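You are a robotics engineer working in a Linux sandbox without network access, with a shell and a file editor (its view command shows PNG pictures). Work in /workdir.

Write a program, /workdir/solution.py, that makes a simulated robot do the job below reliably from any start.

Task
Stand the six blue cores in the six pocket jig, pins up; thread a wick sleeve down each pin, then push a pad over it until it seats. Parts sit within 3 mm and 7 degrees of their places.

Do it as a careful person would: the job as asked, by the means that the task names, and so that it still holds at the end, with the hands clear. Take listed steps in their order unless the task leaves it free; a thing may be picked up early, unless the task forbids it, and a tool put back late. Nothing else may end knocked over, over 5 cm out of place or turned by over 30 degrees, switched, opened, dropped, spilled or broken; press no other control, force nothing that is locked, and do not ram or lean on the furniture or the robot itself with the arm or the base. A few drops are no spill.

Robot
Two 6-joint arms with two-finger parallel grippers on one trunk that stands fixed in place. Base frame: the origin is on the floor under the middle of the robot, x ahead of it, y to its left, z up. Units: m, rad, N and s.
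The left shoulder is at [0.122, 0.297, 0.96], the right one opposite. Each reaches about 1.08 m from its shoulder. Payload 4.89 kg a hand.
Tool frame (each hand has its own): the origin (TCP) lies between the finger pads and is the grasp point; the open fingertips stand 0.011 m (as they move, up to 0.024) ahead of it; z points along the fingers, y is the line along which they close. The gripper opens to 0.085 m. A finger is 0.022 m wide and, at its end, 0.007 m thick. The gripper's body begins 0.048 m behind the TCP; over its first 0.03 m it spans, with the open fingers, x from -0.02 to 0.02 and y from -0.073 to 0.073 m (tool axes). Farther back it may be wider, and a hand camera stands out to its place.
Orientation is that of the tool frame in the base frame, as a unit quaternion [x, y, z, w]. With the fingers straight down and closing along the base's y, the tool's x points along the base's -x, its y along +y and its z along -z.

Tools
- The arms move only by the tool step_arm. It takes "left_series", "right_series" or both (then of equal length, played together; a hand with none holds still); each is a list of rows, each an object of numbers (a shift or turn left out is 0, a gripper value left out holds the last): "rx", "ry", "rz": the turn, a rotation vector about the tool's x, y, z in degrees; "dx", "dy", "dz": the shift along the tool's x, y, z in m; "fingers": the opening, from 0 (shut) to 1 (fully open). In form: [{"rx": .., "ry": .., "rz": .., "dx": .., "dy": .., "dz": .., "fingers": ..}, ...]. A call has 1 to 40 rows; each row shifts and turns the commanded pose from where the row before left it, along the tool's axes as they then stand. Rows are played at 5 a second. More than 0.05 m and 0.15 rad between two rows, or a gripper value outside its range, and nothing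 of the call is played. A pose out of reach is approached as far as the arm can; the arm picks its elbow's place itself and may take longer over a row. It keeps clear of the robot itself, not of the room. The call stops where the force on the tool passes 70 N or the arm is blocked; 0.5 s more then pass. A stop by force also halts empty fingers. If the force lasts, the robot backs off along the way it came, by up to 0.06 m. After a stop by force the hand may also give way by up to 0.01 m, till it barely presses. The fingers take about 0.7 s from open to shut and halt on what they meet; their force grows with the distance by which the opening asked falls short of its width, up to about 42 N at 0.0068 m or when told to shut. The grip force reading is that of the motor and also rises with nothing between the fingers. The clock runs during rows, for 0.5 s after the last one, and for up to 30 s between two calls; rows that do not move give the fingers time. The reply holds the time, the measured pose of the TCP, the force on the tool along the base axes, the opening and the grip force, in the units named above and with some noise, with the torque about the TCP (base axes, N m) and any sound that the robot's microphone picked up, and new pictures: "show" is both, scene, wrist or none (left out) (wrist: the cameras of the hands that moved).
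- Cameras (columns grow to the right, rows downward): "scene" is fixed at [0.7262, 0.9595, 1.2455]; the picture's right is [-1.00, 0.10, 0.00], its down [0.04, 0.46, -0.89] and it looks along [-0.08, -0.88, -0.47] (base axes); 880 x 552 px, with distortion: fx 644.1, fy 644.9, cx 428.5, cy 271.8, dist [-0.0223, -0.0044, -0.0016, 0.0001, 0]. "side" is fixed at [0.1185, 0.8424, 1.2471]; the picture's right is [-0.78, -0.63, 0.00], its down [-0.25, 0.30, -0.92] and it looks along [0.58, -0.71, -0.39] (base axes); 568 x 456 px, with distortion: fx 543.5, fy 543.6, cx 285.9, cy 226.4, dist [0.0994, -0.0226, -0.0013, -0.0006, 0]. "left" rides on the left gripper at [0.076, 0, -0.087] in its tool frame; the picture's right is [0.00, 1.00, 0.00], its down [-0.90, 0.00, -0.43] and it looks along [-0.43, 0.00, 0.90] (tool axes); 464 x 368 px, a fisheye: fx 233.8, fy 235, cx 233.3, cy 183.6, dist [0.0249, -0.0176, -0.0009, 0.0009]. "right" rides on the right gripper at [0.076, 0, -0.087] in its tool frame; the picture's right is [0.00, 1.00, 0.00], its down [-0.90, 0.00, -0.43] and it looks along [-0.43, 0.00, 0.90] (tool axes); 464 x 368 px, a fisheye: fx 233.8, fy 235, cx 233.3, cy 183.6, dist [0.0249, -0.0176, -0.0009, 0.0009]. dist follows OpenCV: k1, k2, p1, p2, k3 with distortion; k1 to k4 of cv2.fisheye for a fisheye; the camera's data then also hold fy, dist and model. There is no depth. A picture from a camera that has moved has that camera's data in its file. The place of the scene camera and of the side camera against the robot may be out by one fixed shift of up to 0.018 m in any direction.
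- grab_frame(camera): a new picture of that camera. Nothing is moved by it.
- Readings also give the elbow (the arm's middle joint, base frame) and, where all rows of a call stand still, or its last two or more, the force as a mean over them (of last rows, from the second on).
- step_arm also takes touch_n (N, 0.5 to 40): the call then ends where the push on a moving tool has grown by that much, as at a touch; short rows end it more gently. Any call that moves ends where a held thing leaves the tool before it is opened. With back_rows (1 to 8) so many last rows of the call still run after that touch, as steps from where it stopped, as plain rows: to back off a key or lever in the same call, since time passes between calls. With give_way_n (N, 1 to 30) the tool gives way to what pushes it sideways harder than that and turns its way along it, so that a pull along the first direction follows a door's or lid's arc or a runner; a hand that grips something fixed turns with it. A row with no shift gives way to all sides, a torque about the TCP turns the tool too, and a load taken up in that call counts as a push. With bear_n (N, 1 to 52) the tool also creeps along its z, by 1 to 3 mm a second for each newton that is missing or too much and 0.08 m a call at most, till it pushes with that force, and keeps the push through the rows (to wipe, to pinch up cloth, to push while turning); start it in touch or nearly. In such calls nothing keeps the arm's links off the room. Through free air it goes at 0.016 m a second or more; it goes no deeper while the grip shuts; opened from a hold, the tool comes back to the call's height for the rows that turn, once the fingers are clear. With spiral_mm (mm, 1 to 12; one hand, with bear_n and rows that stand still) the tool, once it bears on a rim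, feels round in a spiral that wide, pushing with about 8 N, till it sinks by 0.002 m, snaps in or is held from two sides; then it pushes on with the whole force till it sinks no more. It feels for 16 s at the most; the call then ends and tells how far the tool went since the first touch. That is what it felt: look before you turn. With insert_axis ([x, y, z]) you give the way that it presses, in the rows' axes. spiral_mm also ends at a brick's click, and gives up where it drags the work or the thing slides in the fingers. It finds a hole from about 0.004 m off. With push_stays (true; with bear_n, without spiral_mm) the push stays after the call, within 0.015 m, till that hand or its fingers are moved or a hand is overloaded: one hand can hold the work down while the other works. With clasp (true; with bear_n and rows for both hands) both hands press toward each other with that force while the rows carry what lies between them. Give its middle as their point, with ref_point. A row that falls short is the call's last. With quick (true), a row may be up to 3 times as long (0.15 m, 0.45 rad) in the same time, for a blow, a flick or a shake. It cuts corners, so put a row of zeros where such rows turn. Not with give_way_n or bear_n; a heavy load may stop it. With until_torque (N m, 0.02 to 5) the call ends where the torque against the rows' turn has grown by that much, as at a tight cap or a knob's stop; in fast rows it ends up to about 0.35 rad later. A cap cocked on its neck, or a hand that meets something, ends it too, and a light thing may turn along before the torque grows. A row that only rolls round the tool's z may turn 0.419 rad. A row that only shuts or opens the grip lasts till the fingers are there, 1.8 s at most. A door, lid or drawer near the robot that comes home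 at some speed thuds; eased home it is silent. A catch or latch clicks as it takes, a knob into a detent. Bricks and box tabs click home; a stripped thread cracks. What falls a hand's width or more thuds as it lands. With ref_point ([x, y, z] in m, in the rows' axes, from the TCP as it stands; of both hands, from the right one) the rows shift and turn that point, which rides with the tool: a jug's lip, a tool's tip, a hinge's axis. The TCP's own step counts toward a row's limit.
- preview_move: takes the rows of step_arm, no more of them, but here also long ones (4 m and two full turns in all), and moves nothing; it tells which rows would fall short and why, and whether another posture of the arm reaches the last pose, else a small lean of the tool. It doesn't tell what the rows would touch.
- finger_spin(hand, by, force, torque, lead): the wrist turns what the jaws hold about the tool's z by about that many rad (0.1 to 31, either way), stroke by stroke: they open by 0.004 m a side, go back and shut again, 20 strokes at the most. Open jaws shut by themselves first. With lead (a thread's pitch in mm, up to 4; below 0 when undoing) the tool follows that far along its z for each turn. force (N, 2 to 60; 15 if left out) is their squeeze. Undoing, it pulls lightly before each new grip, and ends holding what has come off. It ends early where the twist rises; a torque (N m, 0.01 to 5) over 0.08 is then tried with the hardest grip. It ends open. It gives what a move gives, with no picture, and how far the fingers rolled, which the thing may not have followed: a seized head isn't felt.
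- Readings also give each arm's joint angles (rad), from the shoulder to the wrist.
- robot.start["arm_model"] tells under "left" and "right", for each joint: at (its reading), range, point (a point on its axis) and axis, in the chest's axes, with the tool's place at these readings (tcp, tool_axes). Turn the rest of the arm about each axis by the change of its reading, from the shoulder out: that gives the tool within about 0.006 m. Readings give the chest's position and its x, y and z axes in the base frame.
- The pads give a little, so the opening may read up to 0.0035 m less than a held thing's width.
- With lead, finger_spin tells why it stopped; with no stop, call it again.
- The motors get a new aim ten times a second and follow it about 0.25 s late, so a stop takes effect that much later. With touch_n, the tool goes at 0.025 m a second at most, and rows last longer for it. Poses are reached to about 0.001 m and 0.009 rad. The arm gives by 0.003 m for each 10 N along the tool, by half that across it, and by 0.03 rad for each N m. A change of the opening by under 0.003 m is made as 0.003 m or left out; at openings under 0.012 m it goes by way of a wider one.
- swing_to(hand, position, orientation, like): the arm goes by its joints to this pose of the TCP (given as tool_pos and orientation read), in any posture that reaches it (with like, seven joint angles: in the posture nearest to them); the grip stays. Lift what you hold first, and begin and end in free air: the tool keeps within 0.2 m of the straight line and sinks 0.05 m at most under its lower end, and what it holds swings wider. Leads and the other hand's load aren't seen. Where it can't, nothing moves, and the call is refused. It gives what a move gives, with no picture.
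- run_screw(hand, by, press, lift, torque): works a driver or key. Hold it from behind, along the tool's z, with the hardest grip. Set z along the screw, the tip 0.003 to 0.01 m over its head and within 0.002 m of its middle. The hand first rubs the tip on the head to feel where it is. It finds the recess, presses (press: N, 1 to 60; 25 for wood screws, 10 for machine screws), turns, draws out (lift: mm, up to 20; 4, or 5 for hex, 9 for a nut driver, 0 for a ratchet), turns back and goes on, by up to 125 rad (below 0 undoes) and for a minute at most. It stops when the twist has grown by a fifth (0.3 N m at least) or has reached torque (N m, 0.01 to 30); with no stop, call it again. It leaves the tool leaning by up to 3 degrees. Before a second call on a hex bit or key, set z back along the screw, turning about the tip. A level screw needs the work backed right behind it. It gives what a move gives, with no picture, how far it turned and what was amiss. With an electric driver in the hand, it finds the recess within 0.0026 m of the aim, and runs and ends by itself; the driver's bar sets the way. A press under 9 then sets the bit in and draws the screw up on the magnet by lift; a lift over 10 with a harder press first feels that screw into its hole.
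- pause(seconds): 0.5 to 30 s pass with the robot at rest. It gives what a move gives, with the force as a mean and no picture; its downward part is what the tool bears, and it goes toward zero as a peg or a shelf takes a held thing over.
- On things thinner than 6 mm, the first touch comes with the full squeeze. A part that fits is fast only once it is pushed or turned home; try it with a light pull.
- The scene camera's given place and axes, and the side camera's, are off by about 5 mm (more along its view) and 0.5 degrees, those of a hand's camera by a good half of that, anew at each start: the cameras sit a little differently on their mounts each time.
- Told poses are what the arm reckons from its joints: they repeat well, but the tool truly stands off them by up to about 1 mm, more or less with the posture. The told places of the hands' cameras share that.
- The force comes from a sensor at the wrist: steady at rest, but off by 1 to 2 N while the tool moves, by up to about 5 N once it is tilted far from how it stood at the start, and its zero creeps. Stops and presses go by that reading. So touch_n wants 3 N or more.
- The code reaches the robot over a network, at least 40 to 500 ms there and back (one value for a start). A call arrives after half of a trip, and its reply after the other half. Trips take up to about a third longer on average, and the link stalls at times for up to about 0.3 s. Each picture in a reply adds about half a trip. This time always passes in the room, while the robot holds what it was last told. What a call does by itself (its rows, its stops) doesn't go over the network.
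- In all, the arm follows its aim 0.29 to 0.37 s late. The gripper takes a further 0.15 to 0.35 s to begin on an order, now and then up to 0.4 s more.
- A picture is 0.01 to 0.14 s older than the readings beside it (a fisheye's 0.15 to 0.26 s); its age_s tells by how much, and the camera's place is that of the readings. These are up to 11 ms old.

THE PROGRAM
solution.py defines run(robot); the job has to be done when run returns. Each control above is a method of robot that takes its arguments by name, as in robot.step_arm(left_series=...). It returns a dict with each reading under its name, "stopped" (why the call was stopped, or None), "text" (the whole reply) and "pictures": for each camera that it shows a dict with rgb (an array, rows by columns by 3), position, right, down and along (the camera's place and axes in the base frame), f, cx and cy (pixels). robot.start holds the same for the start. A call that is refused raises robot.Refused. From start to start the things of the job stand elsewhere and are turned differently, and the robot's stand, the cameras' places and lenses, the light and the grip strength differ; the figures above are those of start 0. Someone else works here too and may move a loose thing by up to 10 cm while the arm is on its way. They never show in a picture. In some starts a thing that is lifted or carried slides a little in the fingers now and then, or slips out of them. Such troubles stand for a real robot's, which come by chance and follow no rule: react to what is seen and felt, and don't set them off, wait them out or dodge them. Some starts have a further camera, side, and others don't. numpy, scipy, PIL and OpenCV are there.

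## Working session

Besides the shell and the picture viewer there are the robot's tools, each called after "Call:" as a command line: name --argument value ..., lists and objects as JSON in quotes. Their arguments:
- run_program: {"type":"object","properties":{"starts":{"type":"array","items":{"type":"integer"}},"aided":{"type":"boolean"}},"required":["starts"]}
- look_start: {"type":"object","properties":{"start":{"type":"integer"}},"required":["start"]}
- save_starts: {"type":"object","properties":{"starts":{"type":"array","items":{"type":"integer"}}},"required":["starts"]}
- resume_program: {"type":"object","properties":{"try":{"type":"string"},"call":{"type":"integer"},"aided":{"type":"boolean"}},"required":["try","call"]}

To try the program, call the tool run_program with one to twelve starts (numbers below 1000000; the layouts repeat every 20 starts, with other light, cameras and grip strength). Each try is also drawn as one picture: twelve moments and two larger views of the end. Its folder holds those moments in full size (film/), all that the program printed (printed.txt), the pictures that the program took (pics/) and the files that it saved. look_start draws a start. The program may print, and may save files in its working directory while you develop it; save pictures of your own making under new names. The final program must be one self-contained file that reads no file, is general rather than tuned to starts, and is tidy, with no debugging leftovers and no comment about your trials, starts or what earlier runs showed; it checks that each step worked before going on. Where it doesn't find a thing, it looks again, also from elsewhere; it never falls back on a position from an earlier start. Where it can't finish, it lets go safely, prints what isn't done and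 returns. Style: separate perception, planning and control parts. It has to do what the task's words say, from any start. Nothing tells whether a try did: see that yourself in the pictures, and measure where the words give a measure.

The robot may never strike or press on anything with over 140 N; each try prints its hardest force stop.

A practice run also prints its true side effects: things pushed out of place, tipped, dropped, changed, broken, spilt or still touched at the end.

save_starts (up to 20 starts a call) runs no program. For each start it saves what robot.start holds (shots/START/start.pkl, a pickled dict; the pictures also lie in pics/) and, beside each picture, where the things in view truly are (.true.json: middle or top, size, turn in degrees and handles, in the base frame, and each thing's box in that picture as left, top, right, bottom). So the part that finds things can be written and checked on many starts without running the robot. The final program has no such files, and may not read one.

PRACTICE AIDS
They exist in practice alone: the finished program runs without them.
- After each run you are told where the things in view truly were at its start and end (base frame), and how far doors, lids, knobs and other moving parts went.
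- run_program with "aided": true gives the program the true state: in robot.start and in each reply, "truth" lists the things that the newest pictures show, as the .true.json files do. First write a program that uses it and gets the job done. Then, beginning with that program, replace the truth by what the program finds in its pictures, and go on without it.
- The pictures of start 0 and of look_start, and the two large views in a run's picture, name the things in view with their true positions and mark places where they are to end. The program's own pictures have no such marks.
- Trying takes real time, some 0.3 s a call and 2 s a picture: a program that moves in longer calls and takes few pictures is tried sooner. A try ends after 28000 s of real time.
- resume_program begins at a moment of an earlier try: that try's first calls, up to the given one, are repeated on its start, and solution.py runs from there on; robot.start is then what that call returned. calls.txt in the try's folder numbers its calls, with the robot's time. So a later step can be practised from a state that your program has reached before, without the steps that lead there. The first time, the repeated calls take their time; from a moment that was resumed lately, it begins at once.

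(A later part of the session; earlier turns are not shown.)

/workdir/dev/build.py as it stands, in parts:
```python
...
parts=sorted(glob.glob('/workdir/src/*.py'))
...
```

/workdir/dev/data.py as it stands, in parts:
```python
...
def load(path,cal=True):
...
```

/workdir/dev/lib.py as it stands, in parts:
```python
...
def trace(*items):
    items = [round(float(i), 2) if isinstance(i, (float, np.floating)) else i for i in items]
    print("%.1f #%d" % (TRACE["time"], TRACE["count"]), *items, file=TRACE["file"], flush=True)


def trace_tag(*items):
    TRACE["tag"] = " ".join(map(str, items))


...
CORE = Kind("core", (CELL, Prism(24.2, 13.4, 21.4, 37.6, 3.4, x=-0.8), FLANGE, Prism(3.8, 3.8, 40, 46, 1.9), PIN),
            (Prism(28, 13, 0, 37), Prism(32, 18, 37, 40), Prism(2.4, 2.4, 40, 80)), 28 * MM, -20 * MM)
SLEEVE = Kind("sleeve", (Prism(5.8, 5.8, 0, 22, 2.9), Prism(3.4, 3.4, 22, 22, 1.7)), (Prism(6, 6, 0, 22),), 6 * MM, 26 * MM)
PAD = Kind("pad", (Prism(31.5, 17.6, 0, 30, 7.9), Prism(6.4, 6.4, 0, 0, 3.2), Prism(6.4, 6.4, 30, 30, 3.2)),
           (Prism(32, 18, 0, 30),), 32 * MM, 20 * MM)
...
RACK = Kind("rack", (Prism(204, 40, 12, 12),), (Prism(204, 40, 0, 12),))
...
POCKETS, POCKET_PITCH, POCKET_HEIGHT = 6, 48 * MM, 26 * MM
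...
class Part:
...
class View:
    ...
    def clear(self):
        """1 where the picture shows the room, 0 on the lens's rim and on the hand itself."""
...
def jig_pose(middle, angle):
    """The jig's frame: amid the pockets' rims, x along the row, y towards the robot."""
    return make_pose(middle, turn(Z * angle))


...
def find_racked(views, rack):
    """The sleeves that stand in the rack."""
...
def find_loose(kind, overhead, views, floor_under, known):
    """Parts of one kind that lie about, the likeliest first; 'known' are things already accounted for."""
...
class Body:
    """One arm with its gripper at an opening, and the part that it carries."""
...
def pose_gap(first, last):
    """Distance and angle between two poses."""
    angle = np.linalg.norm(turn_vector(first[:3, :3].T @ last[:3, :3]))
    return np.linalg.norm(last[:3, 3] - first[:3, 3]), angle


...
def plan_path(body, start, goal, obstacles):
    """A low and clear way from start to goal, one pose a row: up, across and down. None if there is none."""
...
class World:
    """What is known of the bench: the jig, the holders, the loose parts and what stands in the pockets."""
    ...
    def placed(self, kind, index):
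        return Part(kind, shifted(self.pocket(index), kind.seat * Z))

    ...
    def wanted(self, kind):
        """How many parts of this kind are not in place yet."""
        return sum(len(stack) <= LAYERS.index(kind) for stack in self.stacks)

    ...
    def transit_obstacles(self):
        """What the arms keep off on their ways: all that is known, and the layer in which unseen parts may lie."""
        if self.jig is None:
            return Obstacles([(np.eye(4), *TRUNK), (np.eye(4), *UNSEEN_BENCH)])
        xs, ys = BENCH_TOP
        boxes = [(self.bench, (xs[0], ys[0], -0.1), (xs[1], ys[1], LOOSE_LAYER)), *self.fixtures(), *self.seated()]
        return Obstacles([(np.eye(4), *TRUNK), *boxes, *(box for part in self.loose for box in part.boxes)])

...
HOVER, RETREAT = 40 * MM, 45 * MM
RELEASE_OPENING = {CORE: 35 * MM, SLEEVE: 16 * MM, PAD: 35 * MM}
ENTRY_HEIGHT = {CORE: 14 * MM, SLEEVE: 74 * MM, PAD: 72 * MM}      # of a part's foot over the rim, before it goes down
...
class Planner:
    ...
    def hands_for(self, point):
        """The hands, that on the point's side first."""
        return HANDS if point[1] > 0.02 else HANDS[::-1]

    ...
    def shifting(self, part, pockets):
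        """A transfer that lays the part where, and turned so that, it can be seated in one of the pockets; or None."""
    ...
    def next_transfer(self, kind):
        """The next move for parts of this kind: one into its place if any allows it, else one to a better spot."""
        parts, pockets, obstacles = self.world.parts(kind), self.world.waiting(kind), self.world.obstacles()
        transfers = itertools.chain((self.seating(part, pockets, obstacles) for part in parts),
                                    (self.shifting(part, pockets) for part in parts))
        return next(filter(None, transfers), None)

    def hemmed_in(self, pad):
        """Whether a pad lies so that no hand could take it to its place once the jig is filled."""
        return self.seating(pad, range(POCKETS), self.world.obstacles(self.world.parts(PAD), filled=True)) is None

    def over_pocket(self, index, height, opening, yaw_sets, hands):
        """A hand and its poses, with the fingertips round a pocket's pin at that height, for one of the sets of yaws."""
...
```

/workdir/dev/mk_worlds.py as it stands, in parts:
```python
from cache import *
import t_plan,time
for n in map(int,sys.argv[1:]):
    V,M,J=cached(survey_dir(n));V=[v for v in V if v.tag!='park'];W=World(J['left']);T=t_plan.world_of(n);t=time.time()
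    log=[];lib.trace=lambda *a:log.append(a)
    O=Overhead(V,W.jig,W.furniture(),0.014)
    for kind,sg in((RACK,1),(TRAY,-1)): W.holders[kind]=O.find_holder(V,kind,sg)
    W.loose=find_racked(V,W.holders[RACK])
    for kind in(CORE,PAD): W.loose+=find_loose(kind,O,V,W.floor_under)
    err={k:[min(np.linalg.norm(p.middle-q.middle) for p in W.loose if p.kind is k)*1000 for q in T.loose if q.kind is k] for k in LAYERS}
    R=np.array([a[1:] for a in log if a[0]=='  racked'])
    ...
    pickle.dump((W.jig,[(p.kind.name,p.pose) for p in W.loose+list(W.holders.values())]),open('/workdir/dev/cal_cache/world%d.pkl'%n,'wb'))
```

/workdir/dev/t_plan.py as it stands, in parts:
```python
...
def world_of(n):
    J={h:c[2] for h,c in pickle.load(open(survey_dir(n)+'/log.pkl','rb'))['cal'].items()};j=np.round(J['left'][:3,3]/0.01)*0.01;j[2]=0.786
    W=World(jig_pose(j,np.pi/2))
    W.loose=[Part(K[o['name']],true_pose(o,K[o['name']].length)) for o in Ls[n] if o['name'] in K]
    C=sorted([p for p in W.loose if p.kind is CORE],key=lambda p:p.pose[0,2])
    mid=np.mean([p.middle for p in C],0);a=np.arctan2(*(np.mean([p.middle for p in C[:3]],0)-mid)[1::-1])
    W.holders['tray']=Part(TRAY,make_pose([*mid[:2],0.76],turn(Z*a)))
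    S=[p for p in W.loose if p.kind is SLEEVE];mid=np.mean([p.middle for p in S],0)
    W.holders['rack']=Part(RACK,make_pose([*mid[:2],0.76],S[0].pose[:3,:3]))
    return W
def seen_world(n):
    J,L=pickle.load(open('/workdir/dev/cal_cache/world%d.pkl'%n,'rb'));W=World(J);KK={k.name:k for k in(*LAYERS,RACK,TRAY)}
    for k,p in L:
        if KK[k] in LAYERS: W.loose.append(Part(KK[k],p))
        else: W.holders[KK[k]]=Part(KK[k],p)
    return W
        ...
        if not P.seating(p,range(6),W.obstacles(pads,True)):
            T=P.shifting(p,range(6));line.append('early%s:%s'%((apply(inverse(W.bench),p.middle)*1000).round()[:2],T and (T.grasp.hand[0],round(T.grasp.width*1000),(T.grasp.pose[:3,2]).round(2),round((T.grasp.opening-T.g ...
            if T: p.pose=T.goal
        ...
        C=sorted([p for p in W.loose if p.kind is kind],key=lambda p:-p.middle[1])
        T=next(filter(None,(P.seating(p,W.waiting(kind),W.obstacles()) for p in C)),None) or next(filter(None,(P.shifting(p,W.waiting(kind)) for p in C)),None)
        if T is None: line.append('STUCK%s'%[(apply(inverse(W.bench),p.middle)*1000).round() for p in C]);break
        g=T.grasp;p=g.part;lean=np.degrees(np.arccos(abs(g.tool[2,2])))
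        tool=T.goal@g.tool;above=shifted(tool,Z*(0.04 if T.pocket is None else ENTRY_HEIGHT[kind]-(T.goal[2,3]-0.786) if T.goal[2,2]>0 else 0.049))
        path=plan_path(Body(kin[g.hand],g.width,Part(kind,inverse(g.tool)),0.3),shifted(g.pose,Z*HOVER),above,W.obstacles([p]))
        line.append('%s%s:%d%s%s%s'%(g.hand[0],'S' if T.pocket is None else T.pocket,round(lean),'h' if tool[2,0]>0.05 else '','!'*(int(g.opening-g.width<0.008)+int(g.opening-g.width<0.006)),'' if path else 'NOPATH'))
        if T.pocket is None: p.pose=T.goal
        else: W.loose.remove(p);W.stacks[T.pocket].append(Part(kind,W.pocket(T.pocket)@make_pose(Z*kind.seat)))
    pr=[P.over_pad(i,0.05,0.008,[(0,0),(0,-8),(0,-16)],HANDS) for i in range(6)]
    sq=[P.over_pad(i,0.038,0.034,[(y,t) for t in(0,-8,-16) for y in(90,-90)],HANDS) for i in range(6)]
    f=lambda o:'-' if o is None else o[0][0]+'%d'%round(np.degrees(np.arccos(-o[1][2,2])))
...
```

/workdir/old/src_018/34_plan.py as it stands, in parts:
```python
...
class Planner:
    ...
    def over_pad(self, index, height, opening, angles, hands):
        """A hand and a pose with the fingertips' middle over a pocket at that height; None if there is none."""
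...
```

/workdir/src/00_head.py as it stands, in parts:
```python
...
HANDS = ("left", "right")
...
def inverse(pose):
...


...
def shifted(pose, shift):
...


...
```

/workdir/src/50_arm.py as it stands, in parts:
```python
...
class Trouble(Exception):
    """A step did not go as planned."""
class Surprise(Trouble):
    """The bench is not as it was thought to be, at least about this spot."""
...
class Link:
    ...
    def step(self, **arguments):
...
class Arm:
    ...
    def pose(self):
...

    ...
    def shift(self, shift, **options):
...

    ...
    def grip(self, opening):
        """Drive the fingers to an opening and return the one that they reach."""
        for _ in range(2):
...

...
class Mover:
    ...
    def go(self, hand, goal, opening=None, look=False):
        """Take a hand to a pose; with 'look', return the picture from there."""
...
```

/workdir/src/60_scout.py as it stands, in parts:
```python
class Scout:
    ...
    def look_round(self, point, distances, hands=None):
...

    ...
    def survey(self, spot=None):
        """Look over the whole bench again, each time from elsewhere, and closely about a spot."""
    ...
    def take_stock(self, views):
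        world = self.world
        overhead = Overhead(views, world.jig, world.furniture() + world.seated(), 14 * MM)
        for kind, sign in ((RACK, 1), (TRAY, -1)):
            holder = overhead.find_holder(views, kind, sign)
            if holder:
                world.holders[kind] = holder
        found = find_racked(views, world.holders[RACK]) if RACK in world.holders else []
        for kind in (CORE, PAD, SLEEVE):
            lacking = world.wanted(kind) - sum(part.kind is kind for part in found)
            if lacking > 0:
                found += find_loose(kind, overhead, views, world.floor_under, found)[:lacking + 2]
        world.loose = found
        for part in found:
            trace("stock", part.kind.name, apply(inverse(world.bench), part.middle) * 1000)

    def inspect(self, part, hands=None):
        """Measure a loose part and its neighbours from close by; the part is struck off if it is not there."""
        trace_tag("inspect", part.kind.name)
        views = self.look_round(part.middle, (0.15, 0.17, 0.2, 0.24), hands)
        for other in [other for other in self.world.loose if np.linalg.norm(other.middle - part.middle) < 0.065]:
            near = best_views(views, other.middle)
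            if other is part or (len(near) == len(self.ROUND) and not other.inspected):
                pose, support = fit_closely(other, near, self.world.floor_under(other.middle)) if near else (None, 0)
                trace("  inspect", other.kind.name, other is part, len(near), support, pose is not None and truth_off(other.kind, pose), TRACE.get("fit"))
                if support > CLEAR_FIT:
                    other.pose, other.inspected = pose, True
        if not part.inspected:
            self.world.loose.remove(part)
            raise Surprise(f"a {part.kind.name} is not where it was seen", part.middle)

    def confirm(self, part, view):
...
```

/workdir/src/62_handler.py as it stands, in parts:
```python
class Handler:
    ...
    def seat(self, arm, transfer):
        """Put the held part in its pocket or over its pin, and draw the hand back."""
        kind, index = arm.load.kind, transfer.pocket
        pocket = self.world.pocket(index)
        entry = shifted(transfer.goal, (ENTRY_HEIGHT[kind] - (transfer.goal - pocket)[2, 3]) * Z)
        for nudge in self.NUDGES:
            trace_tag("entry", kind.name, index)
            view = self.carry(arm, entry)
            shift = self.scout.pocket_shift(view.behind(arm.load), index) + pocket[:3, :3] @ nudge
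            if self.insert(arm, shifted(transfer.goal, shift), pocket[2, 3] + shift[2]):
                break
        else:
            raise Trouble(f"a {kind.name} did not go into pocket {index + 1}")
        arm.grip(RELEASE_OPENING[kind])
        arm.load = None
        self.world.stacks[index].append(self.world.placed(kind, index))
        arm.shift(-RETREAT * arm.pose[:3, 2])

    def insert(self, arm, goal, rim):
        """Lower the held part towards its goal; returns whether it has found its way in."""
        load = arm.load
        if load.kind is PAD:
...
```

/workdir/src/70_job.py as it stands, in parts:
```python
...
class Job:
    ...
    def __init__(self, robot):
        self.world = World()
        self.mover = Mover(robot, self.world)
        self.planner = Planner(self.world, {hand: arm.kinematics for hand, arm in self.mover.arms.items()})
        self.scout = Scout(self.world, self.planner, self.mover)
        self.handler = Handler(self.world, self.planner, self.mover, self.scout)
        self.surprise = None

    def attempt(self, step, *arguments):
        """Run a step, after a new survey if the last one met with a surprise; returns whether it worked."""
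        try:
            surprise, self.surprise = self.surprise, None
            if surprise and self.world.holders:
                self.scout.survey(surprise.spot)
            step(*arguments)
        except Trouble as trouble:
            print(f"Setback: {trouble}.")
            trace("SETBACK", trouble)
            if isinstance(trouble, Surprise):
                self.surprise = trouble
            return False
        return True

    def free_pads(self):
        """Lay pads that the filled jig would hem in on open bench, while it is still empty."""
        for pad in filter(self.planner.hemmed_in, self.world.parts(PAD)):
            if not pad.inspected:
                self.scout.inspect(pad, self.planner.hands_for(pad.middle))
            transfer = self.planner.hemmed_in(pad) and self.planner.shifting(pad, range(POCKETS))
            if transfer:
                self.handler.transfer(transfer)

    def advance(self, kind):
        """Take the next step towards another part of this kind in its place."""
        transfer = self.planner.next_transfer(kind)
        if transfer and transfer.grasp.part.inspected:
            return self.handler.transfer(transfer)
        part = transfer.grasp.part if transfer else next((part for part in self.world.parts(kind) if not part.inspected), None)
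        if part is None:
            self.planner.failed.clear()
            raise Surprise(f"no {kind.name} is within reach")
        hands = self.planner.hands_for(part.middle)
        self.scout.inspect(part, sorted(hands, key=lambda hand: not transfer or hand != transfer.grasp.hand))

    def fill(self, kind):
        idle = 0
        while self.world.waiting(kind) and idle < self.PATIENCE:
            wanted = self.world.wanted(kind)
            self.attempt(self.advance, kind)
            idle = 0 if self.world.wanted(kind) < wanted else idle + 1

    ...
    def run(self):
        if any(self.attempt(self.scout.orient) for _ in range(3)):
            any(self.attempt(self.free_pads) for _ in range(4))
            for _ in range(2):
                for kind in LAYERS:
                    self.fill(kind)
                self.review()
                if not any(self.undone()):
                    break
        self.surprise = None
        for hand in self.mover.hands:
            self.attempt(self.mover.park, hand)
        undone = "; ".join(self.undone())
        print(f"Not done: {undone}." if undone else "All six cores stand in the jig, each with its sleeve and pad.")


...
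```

```bash
cd /workdir && python3 - <<'EOF'
def sub(path, old, new):
    s=open(path).read()
    assert s.count(old)==1,(path,old,s.count(old))
    open(path,'w').write(s.replace(old,new))
sub('src/60_scout.py','''        found = find_racked(views, world.holders[RACK]) if RACK in world.holders else []
        for kind in (CORE, PAD, SLEEVE):
            lacking = world.wanted(kind) - sum(part.kind is kind for part in found)
            if lacking > 0:
                found += find_loose(kind, overhead, views, world.floor_under, found)[:lacking + 2]
        world.loose = found
        for part in found:
''','''        world.loose = find_racked(views, world.holders[RACK]) if RACK in world.holders else []
        for kind in (CORE, PAD, SLEEVE):
            lacking = max(0, world.wanted(kind) - len(world.parts(kind)))
            found = find_loose(kind, overhead, views, world.floor_under, world.loose) if lacking else []
            if len(found) > lacking:
                found = list(itertools.islice(filter(self.inspect, found[:lacking + 6]), lacking))
            world.loose += found
        for part in world.loose:
''')
sub('src/60_scout.py','''        """Measure a loose part and its neighbours from close by; the part is struck off if it is not there."""
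        trace_tag("inspect", part.kind.name)
        views = self.look_round(part.middle, (0.15, 0.17, 0.2, 0.24), hands)
        for other in [other for other in self.world.loose if np.linalg.norm(other.middle - part.middle) < 0.065]:
''','''        """Measure a loose part and its neighbours from close by; returns whether it is there."""
        trace_tag("inspect", part.kind.name)
        views = self.look_round(part.middle, (0.15, 0.17, 0.2, 0.24), hands or self.planner.hands_for(part.middle))
        for other in {part, *(other for other in self.world.loose if np.linalg.norm(other.middle - part.middle) < 0.065)}:
''')
sub('src/60_scout.py','''        if not part.inspected:
            self.world.loose.remove(part)
            raise Surprise(f"a {part.kind.name} is not where it was seen", part.middle)
''','''        return part.inspected
''')
sub('src/62_handler.py','''        """Put the held part in its pocket or over its pin, and draw the hand back."""
        kind, index = arm.load.kind, transfer.pocket
        pocket = self.world.pocket(index)
''','''        """Put the held part in its pocket or over its pin, and draw the hand back.

        A part that slips out right over its place may well have fallen into it, so that counts as letting go.
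        """
        kind, index = arm.load.kind, transfer.pocket
        try:
            self.guide_in(arm, transfer)
        except Surprise:
            if arm.load or pose_gap(arm.pose @ transfer.held, transfer.goal)[0] > 0.06:
                raise
        arm.grip(RELEASE_OPENING[kind])
        arm.load = None
        self.world.stacks[index].append(self.world.placed(kind, index))
        arm.shift(-RETREAT * arm.pose[:3, 2])

    def guide_in(self, arm, transfer):
        """Line the held part up by sight and lower it; where it meets an edge, lift it and try a little aside."""
        kind, index = arm.load.kind, transfer.pocket
        pocket = self.world.pocket(index)
''')
sub('src/62_handler.py','''                break
        else:
            raise Trouble(f"a {kind.name} did not go into pocket {index + 1}")
        arm.grip(RELEASE_OPENING[kind])
        arm.load = None
        self.world.stacks[index].append(self.world.placed(kind, index))
        arm.shift(-RETREAT * arm.pose[:3, 2])
''','''                return
        raise Trouble(f"a {kind.name} did not go into pocket {index + 1}")
''')
s=open('src/70_job.py').read()
a=s.index('    def attempt(');b=s.index('    def fill(')
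s=s[:a]+'''    def attempt(self, step, *arguments):
        """Run a step and return whether it worked."""
        try:
            step(*arguments)
        except Trouble as trouble:
            print(f"Setback: {trouble}.")
            trace("SETBACK", trouble)
            if isinstance(trouble, Surprise):
                self.surprise = trouble
            return False
        return True

    def catch_up(self):
        """Look the bench over again if a step has met with a surprise."""
        surprise, self.surprise = self.surprise, None
        if surprise:
            self.scout.survey(surprise.spot)

    def inspect(self, part, hand=None):
        hands = sorted(self.planner.hands_for(part.middle), key=lambda other: other != hand)
        if not self.scout.inspect(part, hands):
            raise Surprise(f"a {part.kind.name} is not where it was seen", part.middle)

    def free_pads(self):
        """Lay pads that the filled jig would hem in on open bench, while it is still empty."""
        self.catch_up()
        for pad in filter(self.planner.hemmed_in, self.world.parts(PAD)):
            if not pad.inspected:
                self.inspect(pad)
            transfer = self.planner.hemmed_in(pad) and self.planner.shifting(pad, range(POCKETS))
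            if transfer:
                self.handler.transfer(transfer)

    def advance(self, kind):
        """Take the next step towards another part of this kind in its place."""
        self.catch_up()
        transfer = self.planner.next_transfer(kind)
        doubtful = [part for part in self.world.parts(kind) if not part.inspected]
        if transfer and transfer.grasp.part.inspected:
            self.handler.transfer(transfer)
        elif transfer:
            self.inspect(transfer.grasp.part, transfer.grasp.hand)
        elif doubtful:
            self.inspect(doubtful[0])
        else:
            self.planner.failed.clear()
            raise Surprise(f"no {kind.name} is within reach")

'''+s[b:]
s=s.replace('''        self.surprise = None
        for hand in self.mover.hands:''','''        for hand in self.mover.hands:''')
open('src/70_job.py','w').write(s)

s=open('dev/t_plan.py').read()
s=s.replace("W=World(jig_pose(j,np.pi/2))","W=World();W.jig=jig_pose(j,np.pi/2)").replace("W=World(J);","W=World();W.jig=J;")
a=s.index("        T=next(filter(None");b=s.index("        if T is None: line.append('STUCK")
s=s[:a]+"        T=P.next_transfer(kind)\n"+s[b:]
a=s.index("        tool=T.goal@g.tool");b=s.index("        line.append('%s%s:%d")
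s=s[:a]+"""        tool=T.goal@inverse(T.held);above=shifted(tool,Z*(0.04 if T.pocket is None else ENTRY_HEIGHT[kind]-(T.goal[2,3]-W.jig[2,3])))
        W.loose.remove(p);path=plan_path(Body(kin[g.hand],g.width,Part(kind,T.held),0.3),shifted(g.pose,Z*HOVER),above,W.transit_obstacles());W.loose.append(p)
"""+s[b:]
s=s.replace("P.over_pad(i,0.05,0.008,[(0,0),(0,-8),(0,-16)],HANDS)","P.over_pocket(i,0.05,0.008,[(0,),(180,)],HANDS)").replace("P.over_pad(i,0.038,0.034,[(y,t) for t in(0,-8,-16) for y in(90,-90)],HANDS)","P.over_pocket(i,0.038,0.034,[(y+60,y) for y in(90,-90)],HANDS)")
s=s.replace("round(T.grasp.width*1000),","round(T.grasp.width*1000),np.degrees(T.grasp.skew),")
open('dev/t_plan.py','w').write(s)
s=open('dev/mk_worlds.py').read()
s=s.replace("W=World(J['left']);","W=World();W.jig=J['left'];").replace("W.floor_under)","W.floor_under,W.loose)")
open('dev/mk_worlds.py','w').write(s)
EOF
python3 dev/build.py dev/exp_job.py && python3 dev/mk_worlds.py 6 && (python3 dev/t_plan.py 6 0 1 2 3 4 5 7 8 9 & python3 dev/t_plan.py 16 10 11 12 13 14 15 17 18 19; wait) | cut -c1-400
```

```text
6 [6, 6, 6] [np.float64(2.2), np.float64(1.0), np.float64(2.2)] racked 0.51 0.13 pads [0.59 0.58 0.3  0.3  0.27] 10s
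6 0.89 | l0:45!! l1:45 l2:45h! lS:90 l3:45 lS:90h l4:40h lS:90 l5:45 | l3:0 l5:0 l4:0 l1:10 r0:10 r2:20 | l0:45 l5:45 r4:45 r3:45 r2:45 r1:45  6s
16 0.84 early[-178.  -32.]:None early[-354.  -14.]:('r', 30, array([0., 0., 0.]), array([ 0.47,  0.43, -0.77]), np.float64(5.0), array([-370.,   50.])) | l0:55h!! l1:50! l2:45h l3:50 l4:55 lS:90h l5:45 | l0:0 l5:0 l4:0 l3:0 l2:0 r1:10 | l5:45 r4:45 r3:45 r2:45 r1:45 STUCK[array([-178.,  -32.,   11.])]  12s
0 0.84 early[-196.   13.]:('r', 32, array([0., 0., 0.]), array([ 0., -0., -1.]), np.float64(5.0), array([-290.,   70.])) | l0:45h! l1:45! l2:45h l3:45 l4:50! l5:45 | l0:0 l1:0 l5:0 l4:0 l3:0 l2:0 | r4:45 r3:45 r2:45 r1:45 r0:45 rS:90 l5:45  6s
10 0.79 early[ 64. -74.]:('l', 32, array([0., 0., 0.]), array([ 0., -0., -1.]), np.float64(5.0), array([170., 110.])) | l0:45! l1:45h l2:50 l3:45h! l4:55 lS:70 r5:45 | l0:0 l1:0 l5:0 l4:0 r3:0 r2:0 | l0:45 l5:45!! r4:45 r3:45 r2:45h r1:45  7s
1 0.79 early[-352.   11.]:('r', 32, array([0., 0., 0.]), array([ 0.11, -0.14, -0.98]), np.float64(5.0), array([-370.,   50.])) early[-194.  -18.]:('r', 32, array([0., 0., 0.]), array([ 0.39, -0.63, -0.67]), np.float64(5.0), array([-190.,  170.])) | l0:45h! l1:45! l2:45h l3:50 l4:45! l5:55 | l0:0 l1:0 l5:0 l4:0 r3:0 r2:0 | r5:45 r4:45 r3:45 r2:45 r1:45h r0:45  6s
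11 0.69 | l0:55!! l1:45!! l2:50 l3:45 l4:45 l5:45! | l0:0 l5:0 l4:0 r3:0 r2:0 r1:0 | l0:45 l5:45 r4:45 r3:45 r2:45 r1:45  5s
2 0.74 early[  12. -125.]:('l', 32, array([0., 0., 0.]), array([-0., -0., -1.]), np.float64(5.0), array([-30., 170.])) | l0:45h! l1:45! l2:45h l3:45 l4:45h! l5:45! | l5:0 r4:0 r3:0 r2:0 r1:0 r0:0 | l0:45 l1:45 l2:45 l5:45 r4:45 r3:45  7s
12 0.74 early[  9. -73.]:('l', 32, array([0., 0., 0.]), array([ 0., -0., -1.]), np.float64(5.0), array([-110.,   90.])) | l0:45h! l1:45! l2:45h l3:45 r4:40! l5:35 | l0:0 l1:0 l2:0 l5:0 l4:0 l3:0 | r5:45 r4:45 r3:45 r2:45 r1:45 r0:45h  6s
3 0.79 early[ 26. -91.]:('l', 30, array([0., 0., 0.]), array([-0.04, -0.  , -1.  ]), np.float64(5.0), array([-110.,   90.])) early[-400.  -24.]:('r', 30, array([0., 0., 0.]), array([ 0.56,  0.32, -0.77]), np.float64(3.5), array([-390.,   50.])) early[-469.   -0.]:('r', 30, array([0., 0., 0.]), array([-0.06, -0.01, -1.  ]), np.float64(5.0), array([-450.,  130.])) | l0:45h!! l1:45! l2:45 l3:45 l4:45
13 0.84 early[-179.   18.]:('r', 30, array([0., 0., 0.]), array([ 0.  , -0.17, -0.98]), np.float64(5.0), array([-270.,  170.])) | l0:45! l1:45! l2:45 l3:45 l4:45! l5:55! | l1:0 l2:0 l5:0 l4:0 l3:0 r0:0 | l0:45 r5:45 r4:45 r3:45 r2:45 r1:45  6s
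4 0.79 | l0:45! l1:45! l2:45 l3:45 l4:45! lS:70h r5:45 | l0:0 l1:0 l5:0 l4:0 r3:0 r2:0 | l0:45 r5:45h r4:45 r3:45 r2:45 r1:45  6s
14 0.74 early[-64.  43.]:('l', 30, array([0., 0., 0.]), array([ 0.35, -0.04, -0.94]), np.float64(5.0), array([-110.,  170.])) early[-430.  -20.]:('r', 30, array([0., 0., 0.]), array([ 0.17, -0.03, -0.98]), np.float64(5.0), array([-430.,   50.])) | l0:45! l1:45! l2:45 l3:45 l4:45 lS:70h r5:45 | l0:0 l1:0 l2:0 l5:0 l4:0 l3:0 | l5:45 l4:45 r3:45 r2:45 r1:45 r0:45h  6s
5 0.79 | l0:45h!! l1:45! l2:45h l3:45 l4:45h! l5:45! | l0:0 l1:0 l5:0 l4:0 r3:0 r2:0 | l0:45 r5:45 r4:45 r3:50h r2:45 r1:45  6s
15 0.79 | l0:45! l1:45! l2:45 l3:45 l4:45 lS:90h l5:45 | l0:0 l1:0 l5:0 l4:0 l3:0 l2:0 | l0:45 l2:45h r5:45 r4:45 r3:45 r1:45  6s
7 0.84 | l0:45h! l1:45! l2:45h l3:45 l4:45! l5:45 | l1:0 l2:0 l5:0 l4:0 r0:0 r3:10 | l4:45h l0:50h r5:45 r3:45 r2:45 r1:45!!  6s
17 0.69 early[-43. -65.]:('r', 30, array([0., 0., 0.]), array([ 0., -0., -1.]), np.float64(5.0), array([-210.,   90.])) | l0:50! l1:45!! l3:50 l2:45 l4:45! l5:40h! | l0:0 l1:0 l2:0 l5:0 l4:0 r3:0 | r5:45 r4:45 r3:45 r2:45 r1:45 r0:45h  6s
8 0.69 early[-179.  -35.]:('r', 30, array([0., 0., 0.]), array([ 0.2 ,  0.01, -0.98]), np.float64(2.5), array([-190.,  150.])) | l0:45! l1:45!! l2:45 l3:45 l4:45! l5:40h! | l0:0 l5:0 l4:0 r3:0 r2:0 r1:0 | l0:45 l5:45 r4:45 r3:45 r2:45 r1:45  7s
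18 0.84 early[-118.   41.]:('r', 30, array([0., 0., 0.]), array([ 0.5 , -0.24, -0.83]), np.float64(5.0), array([-230.,  170.])) | l0:45h! l1:45! l2:45h l3:45 l4:45 l5:45 | l0:0 l5:0 l4:0 l3:0 r2:10 r1:10 | l0:45 r5:45 r4:45 r3:45 r2:45 r1:45  6s
9 0.89 early[-190.  -15.]:('r', 30, array([0., 0., 0.]), array([ 0.28, -0.2 , -0.94]), np.float64(5.0), array([-350.,   70.])) early[ 35. -95.]:('l', 30, array([0., 0., 0.]), array([ 0.16, -0.3 , -0.94]), np.float64(5.0), array([-30.,  90.])) | l0:45h!! l1:55! l2:45h l5:55 lS:90h l3:40h lS:90 l4:45 | l2:0 l3:0 l5:0 l4:0 l0:10 l1:10 | l5:45 r4:45 r3:45 r2:45 r1:45h r0:45  7s
19 0.79 early[  46. -102.]:('l', 32, array([0., 0., 0.]), array([ 0., -0., -1.]), np.float64(5.0), array([130., 170.])) early[-203.   67.]:('r', 32, array([0., 0., 0.]), array([-0., -0., -1.]), np.float64(5.0), array([-210.,   90.])) | l0:45h!! l1:45! l2:45 l3:45 l4:45h l5:45 | l0:0 l1:0 l5:0 l4:0 r3:0 r2:0 | l0:45 r5:45 r4:45 r3:45 r2:45 r1:45  6s
```

Call:
run_program --starts '[4,1,22,6]' --aided true

```text
start 4: the program ran to its end; ended at 1796 s after 558 calls; force stops 0; side effects: none; picture: runs/017_start4/film.png
truly, at the start (base frame, m): blue core middle [0.712, 0.428, 0.773], turned 84.0 degrees; long wick sleeve middle [0.694, 0.148, 0.776], turned -92.0 degrees; blue core middle [0.701, 0.372, 0.773], turned 80.0 degrees; long wick sleeve middle [0.693, 0.114, 0.776], turned -92.0 degrees; blue core middle [0.691, 0.317, 0.773], turned 73.0 degrees; long wick sleeve middle [0.692, 0.08, 0.776], turned -92.0 degrees; blue core middle [0.805, 0.41, 0.773], turned -102.0 degrees; long wick sleeve middle [0.691, 0.046, 0.776], turned -92.0 degrees; blue core middle [0.794, 0.355, 0.773], turned -107.0 degrees; long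 wick sleeve middle [0.689, 0.012, 0.776], turned -92.0 degrees; blue core middle [0.784, 0.3, 0.773], turned -98.0 degrees; long wick sleeve middle [0.688, -0.022, 0.776], turned -92.0 degrees; bored pad middle [0.688, -0.225, 0.769], turned 35.0 degrees; bored pad middle [0.654, -0.102, 0.769], turned -148.0 degrees; bored pad middle [0.628, 0.005, 0.769], turned 117.0 degrees; bored pad middle [0.625, 0.096, 0.769], turned 22.0 degrees
truly, at the end (base frame, m): blue core middle [0.79, -0.06, 0.806], turned 90.0 degrees; blue core middle [0.79, 0.035, 0.806], turned 90.0 degrees; long wick sleeve middle [0.79, -0.012, 0.823], turned -93.0 degrees; blue core middle [0.79, 0.132, 0.806], turned 89.0 degrees; blue core middle [0.79, -0.012, 0.806], turned 90.0 degrees; long wick sleeve middle [0.79, 0.132, 0.823], turned -91.0 degrees; blue core middle [0.79, 0.084, 0.806], turned 90.0 degrees; blue core middle [0.79, 0.18, 0.806], turned 89.0 degrees; bored pad middle [0.79, 0.035, 0.822], turned 87.0 degrees; bored pad middle [0.79, 0.084, 0.822], turned -90.0 degrees; bored pad middle [0.79, 0.18, 0.822], turned -90.0 degrees; bored pad middle [0.79, -0.06, 0.822], turned 88.0 degrees; bored pad middle [0.601, -0.315, 0.769], turned 163.0 degrees; bored pad middle [0.625, -0.225, 0.769], turned -90.0 degrees
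Setback: a pad is not where it was seen.
Setback: the left arm fell short by 11 mm.
Setback: the left arm fell short by 11 mm.
Setback: the right arm fell short by 10 mm.
Setback: the right arm fell short by 11 mm.
Setback: a pad has slipped out of the left hand.
Setback: a pad has slipped out of the left hand.
Setback: a pad has slipped out of the left hand.
Setback: the left arm fell short by 10 mm.
Setback: the left arm fell short by 11 mm.
Setback: the left arm fell short by 10 mm.
Setback: the left arm fell short by 11 mm.
Setback: a pad has slipped out of the left hand.
Setback: a pad has slipped out of the left hand.
Setback: a pad has slipped out of the left hand.
Setback: the left arm fell short by 11 mm.
Setback: the left arm fell short by 11 mm.
Setback: the left arm fell short by 10 mm.
Setback: the left arm fell short by 11 mm.
Not done: the pad in pocket 1 is not seated; pocket 2 has no pad; the pad in pocket 3 is not seated; the pad in pocket 4 is not seated; pocket 5 has no pad; the pad in pocket 6 is not seated.

start 1: the program ran to its end; ended at 1858 s after 567 calls; force stops 0; side effects: none; picture: runs/017_start1/film.png
truly, at the start (base frame, m): blue core middle [0.764, 0.386, 0.773], turned 111.0 degrees; blue core middle [0.78, 0.333, 0.773], turned 107.0 degrees; blue core middle [0.796, 0.279, 0.773], turned 100.0 degrees; blue core middle [0.855, 0.413, 0.773], turned -75.0 degrees; blue core middle [0.871, 0.36, 0.773], turned -80.0 degrees; blue core middle [0.887, 0.306, 0.773], turned -71.0 degrees; bored pad middle [0.714, -0.144, 0.769], turned 16.0 degrees; bored pad middle [0.778, -0.292, 0.769], turned 38.0 degrees; bored pad middle [0.705, -0.396, 0.769], turned 12.0 degrees; bored pad middle [0.807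, -0.134, 0.769], turned 33.0 degrees; bored pad middle [0.627, -0.228, 0.769], turned -150.0 degrees; bored pad middle [0.626, -0.024, 0.769], turned 51.0 degrees; sample stand middle [0.795, -0.204, 0.806], turned -90.0 degrees; wick holder middle [0.685, 0.043, 0.766], turned -90.0 degrees; belt start key middle [0.89, -0.272, 0.825], slid to -0.0 (shut 0.0, open 0.005); belt stop key middle [0.89, -0.335, 0.825], slid to -0.0 (shut 0.0, open 0.005)
truly, at the end (base frame, m): blue core middle [0.79, 0.18, 0.806], turned 90.0 degrees; blue core middle [0.79, 0.036, 0.806], turned 90.0 degrees; blue core middle [0.79, 0.084, 0.806], turned 91.0 degrees; blue core middle [0.79, 0.132, 0.806], turned 90.0 degrees; blue core middle [0.79, -0.061, 0.806], turned 90.0 degrees; blue core middle [0.79, -0.012, 0.806], turned 90.0 degrees; bored pad middle [0.79, -0.012, 0.822], turned -91.0 degrees; bored pad middle [0.79, 0.036, 0.822], turned 90.0 degrees; bored pad middle [0.79, 0.132, 0.822], turned -90.0 degrees; bored pad middle [0.79, 0.084, 0.822], turned -91.0 degrees; bored pad middle [0.79, -0.061, 0.822], turned -90.0 degrees; bored pad middle [0.79, 0.18, 0.822], turned 90.0 degrees
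truly, parts that move: belt start key slides from 0 (shut) to 5 (open) mm: -0 at the start, -0 to -0 on the way, -0 at the end; belt stop key slides from 0 (shut) to 5 (open) mm: -0 at the start, -0 to -0 on the way, -0 at the end; middle left parts cabinet drawer slides from 0 (shut) to 125 (open) mm: 0 at the start, 0 to 0 on the way, 0 at the end; bottom left parts cabinet drawer slides from 0 (shut) to 125 (open) mm: 0 at the start, 0 to 0 on the way, 0 at the end; top left parts cabinet drawer slides from 0 (shut) to 125 (open) mm: 0 at the start, 0 to 0 on the way, 0 at the end; middle second parts cabinet drawer slides from 0 (shut) to 125 (open) mm: 0 at the start, 0 to 0 on the way, 0 at the end; bottom second parts cabinet drawer slides from 0 (shut) to 125 (open) mm: 0 at the start, 0 to 0 on the way, 0 at the end; middle right parts cabinet drawer slides from 0 (shut) to 125 (open) mm: 0 at the start, 0 to 0 on the way, 0 at the end
Setback: a core did not go into pocket 2.
Setback: the left arm fell short by 11 mm.
Setback: the right arm fell short by 10 mm.
Setback: the right arm fell short by 11 mm.
Setback: the right arm fell short by 10 mm.
Setback: the right arm fell short by 10 mm.
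Setback: a pad has slipped out of the right hand.
Setback: a pad has slipped out of the right hand.
Setback: a pad has slipped out of the right hand.
Setback: a pad has slipped out of the right hand.
Setback: the right arm fell short by 11 mm.
Setback: the right arm fell short by 10 mm.
Setback: the right arm fell short by 10 mm.
Setback: the right arm fell short by 10 mm.
Setback: the left arm fell short by 10 mm.
Setback: the left arm fell short by 11 mm.
Setback: the left arm fell short by 11 mm.
Setback: the left arm fell short by 11 mm.
Setback: the left arm fell short by 11 mm.
Setback: the left arm fell short by 10 mm.
Setback: the left arm fell short by 10 mm.
Setback: the left arm fell short by 9 mm.
Not done: the pad in pocket 1 is not seated; the pad in pocket 2 is not seated; the pad in pocket 3 is not seated; the pad in pocket 4 is not seated; the pad in pocket 5 is not seated; the pad in pocket 6 is not seated.

start 22: the program ran to its end; ended at 1820 s after 551 calls; force stops 0; side effects: none; picture: runs/017_start22/film.png
truly, at the start (base frame, m): blue core middle [0.612, 0.421, 0.773], turned 100.0 degrees; blue core middle [0.617, 0.365, 0.773], turned 96.0 degrees; blue core middle [0.623, 0.309, 0.773], turned 89.0 degrees; blue core middle [0.706, 0.43, 0.773], turned -86.0 degrees; blue core middle [0.712, 0.374, 0.773], turned -91.0 degrees; blue core middle [0.717, 0.318, 0.773], turned -82.0 degrees; bored pad middle [0.672, -0.381, 0.769], turned -167.0 degrees; bored pad middle [0.623, 0.188, 0.769], turned 167.0 degrees; bored pad middle [0.591, 0.131, 0.769], turned 52.0 degrees; bored pad middle [0.679, 0.192, 0.769], turned -48.0 degrees; bored pad middle [0.865, 0.072, 0.769], turned 136.0 degrees; bored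 pad middle [0.572, -0.229, 0.769], turned 51.0 degrees; wick holder middle [0.668, -0.035, 0.766], turned -85.0 degrees; shallow core tray middle [0.664, 0.369, 0.767], turned -85.0 degrees; sample stand middle [0.745, -0.204, 0.806], turned -90.0 degrees; belt start key middle [0.84, -0.272, 0.825], slid to -0.0 (shut 0.0, open 0.005)
truly, at the end (base frame, m): blue core middle [0.74, -0.06, 0.806], turned 90.0 degrees; blue core middle [0.74, 0.036, 0.806], turned 90.0 degrees; long wick sleeve middle [0.74, 0.132, 0.823], turned -90.0 degrees; blue core middle [0.74, 0.131, 0.806], turned 90.0 degrees; blue core middle [0.74, 0.18, 0.806], turned 90.0 degrees; blue core middle [0.74, -0.012, 0.806], turned 90.0 degrees; long wick sleeve middle [0.74, -0.012, 0.823], turned -77.0 degrees; blue core middle [0.74, 0.083, 0.806], turned 90.0 degrees; bored pad middle [0.74, -0.012, 0.822], turned -89.0 degrees; bored pad middle [0.74, 0.036, 0.822], turned 88.0 degrees; bored pad middle [0.74, 0.18, 0.822], turned 91.0 degrees; bored pad middle [0.74, -0.06, 0.822], turned 89.0 degrees; bored pad middle [0.74, 0.083, 0.822], turned -91.0 degrees; bored pad middle [0.74, 0.131, 0.822], turned -90.0 degrees; shallow core tray middle [0.664, 0.369, 0.767], turned -85.0 degrees
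truly, parts that move: belt start key slides from 0 (shut) to 5 (open) mm: -0 at the start, -0 to -0 on the way, -0 at the end; top left parts cabinet drawer slides from 0 (shut) to 125 (open) mm: 0 at the start, 0 to 0 on the way, 0 at the end; middle third parts cabinet drawer slides from 0 (shut) to 125 (open) mm: 0 at the start, 0 to 0 on the way, 0 at the end; belt stop key slides from 0 (shut) to 5 (open) mm: -0 at the start, -0 to -0 on the way, -0 at the end; counter zero key slides from 0 (shut) to 5 (open) mm: -0 at the start, -0 to -0 on the way, -0 at the end; emergency stop slides from 0 (shut) to 9 (open) mm: -0 at the start, -0 to -0 on the way, -0 at the end; middle left parts cabinet drawer slides from 0 (shut) to 125 (open) mm: 0 at the start, 0 to 0 on the way, 0 at the end; top third parts cabinet drawer slides from 0 (shut) to 125 (open) mm: 0 at the start, 0 to 0 on the way, 0 at the end
Setback: a pad has slipped out of the left hand.
Setback: the left arm fell short by 10 mm.
Setback: the pad is missing from pocket 3.
Setback: the left arm fell short by 10 mm.
Setback: the left arm fell short by 10 mm.
Setback: the left arm fell short by 10 mm.
Setback: a pad has slipped out of the left hand.
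Setback: a pad has slipped out of the left hand.
Setback: the left arm fell short by 11 mm.
Setback: the left arm fell short by 10 mm.
Setback: the left arm fell short by 10 mm.
Setback: the left arm fell short by 10 mm.
Setback: the right arm fell short by 11 mm.
Setback: the right arm fell short by 11 mm.
Setback: the right arm fell short by 9 mm.
Setback: the right arm fell short by 11 mm.
Setback: the right arm fell short by 10 mm.
Setback: the right arm fell short by 11 mm.
Setback: the right arm fell short by 10 mm.
Not done: the pad in pocket 1 is not seated; the pad in pocket 2 is not seated; the pad in pocket 3 is not seated; the pad in pocket 4 is not seated; the pad in pocket 5 is not seated.

start 6: the program ran to its end; ended at 2734 s after 791 calls; force stops 0; side effects: none; picture: runs/017_start6/film.png
truly, at the start (base frame, m): blue core middle [0.871, 0.412, 0.773], turned 90.0 degrees; blue core middle [0.867, 0.357, 0.773], turned 86.0 degrees; blue core middle [0.863, 0.301, 0.773], turned 79.0 degrees; blue core middle [0.966, 0.405, 0.773], turned -96.0 degrees; blue core middle [0.962, 0.35, 0.773], turned -101.0 degrees; blue core middle [0.957, 0.294, 0.773], turned -92.0 degrees; bored pad middle [0.834, 0.076, 0.769], turned -136.0 degrees; bored pad middle [0.716, 0.112, 0.769], turned -93.0 degrees; bored pad middle [0.87, -0.345, 0.769], turned -131.0 degrees; bored pad middle [0.704, -0.092, 0.769], turned 159.0 degrees; bored pad middle [0.766, -0.11, 0.769], turned 118.0 degrees; bored pad middle [0.77, -0.366, 0.769], turned 94.0 degrees; wick holder middle [0.775, 0.06, 0.766], turned -90.0 degrees
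truly, at the end (base frame, m): blue core middle [0.89, 0.083, 0.806], turned 90.0 degrees; blue core middle [0.89, 0.132, 0.806], turned 90.0 degrees; blue core middle [0.89, 0.18, 0.806], turned 89.0 degrees; long wick sleeve middle [0.89, 0.132, 0.823], turned -94.0 degrees; blue core middle [0.89, -0.06, 0.806], turned 90.0 degrees; blue core middle [0.89, -0.012, 0.806], turned 90.0 degrees; blue core middle [0.89, 0.036, 0.806], turned 90.0 degrees; long wick sleeve middle [0.89, 0.036, 0.823], turned -88.0 degrees; bored pad middle [0.89, 0.18, 0.822], turned 91.0 degrees; bored pad middle [0.89, -0.06, 0.822], turned 90.0 degrees; bored pad middle [0.839, -0.31, 0.769], turned 87.0 degrees; bored pad middle [0.89, 0.083, 0.822], turned 89.0 degrees; bored pad middle [0.89, -0.012, 0.822], turned 91.0 degrees; bored pad middle [0.83, -0.411, 0.769], turned 82.0 degrees; reservoir pad middle [0.27, 0.731, 0.675], turned 20.0 degrees; top drawer tower drawer middle [0.2, 0.787, 0.729], slid to 0.0 (shut 0.0, open 0.304)
truly, parts that move: middle left parts cabinet drawer slides from 0 (shut) to 125 (open) mm: 0 at the start, 0 to 0 on the way, 0 at the end; bottom left parts cabinet drawer slides from 0 (shut) to 125 (open) mm: 0 at the start, 0 to 0 on the way, 0 at the end; top left parts cabinet drawer slides from 0 (shut) to 125 (open) mm: 0 at the start, 0 to 0 on the way, 0 at the end; bottom second parts cabinet drawer slides from 0 (shut) to 125 (open) mm: 0 at the start, 0 to 0 on the way, 0 at the end; belt start key slides from 0 (shut) to 5 (open) mm: -0 at the start, -0 to -0 on the way, -0 at the end; middle second parts cabinet drawer slides from 0 (shut) to 125 (open) mm: 0 at the start, 0 to 0 on the way, 0 at the end; middle right parts cabinet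 drawer slides from 0 (shut) to 125 (open) mm: 0 at the start, 0 to 0 on the way, 0 at the end; bottom right parts cabinet drawer slides from 0 (shut) to 125 (open) mm: 0 at the start, 0 to 0 on the way, 0 at the end
Setback: a core did not go into pocket 1.
Setback: the right arm fell short by 11 mm.
Setback: the left arm fell short by 11 mm.
Setback: the left arm fell short by 11 mm.
Setback: a pad has slipped out of the right hand.
Setback: a pad has slipped out of the right hand.
Setback: a pad has slipped out of the right hand.
Setback: a pad has slipped out of the right hand.
Setback: a pad has slipped out of the right hand.
Setback: the right arm fell short by 11 mm.
Setback: the left arm fell short by 11 mm.
Setback: the left arm fell short by 11 mm.
Setback: the right arm fell short by 10 mm.
Setback: a pad has slipped out of the right hand.
Setback: a pad has slipped out of the right hand.
Setback: a pad has slipped out of the right hand.
Setback: a pad has slipped out of the right hand.
Setback: a pad has slipped out of the right hand.
Setback: a pad has slipped out of the right hand.
Setback: a pad has slipped out of the right hand.
Setback: the right arm fell short by 10 mm.
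Setback: the right arm fell short by 11 mm.
Setback: the left arm fell short by 10 mm.
Setback: the left arm fell short by 12 mm.
Not done: the pad in pocket 1 is not seated; the pad in pocket 2 is not seated; pocket 3 has no pad; the pad in pocket 4 is not seated; pocket 5 has no pad; the pad in pocket 6 is not seated.
```

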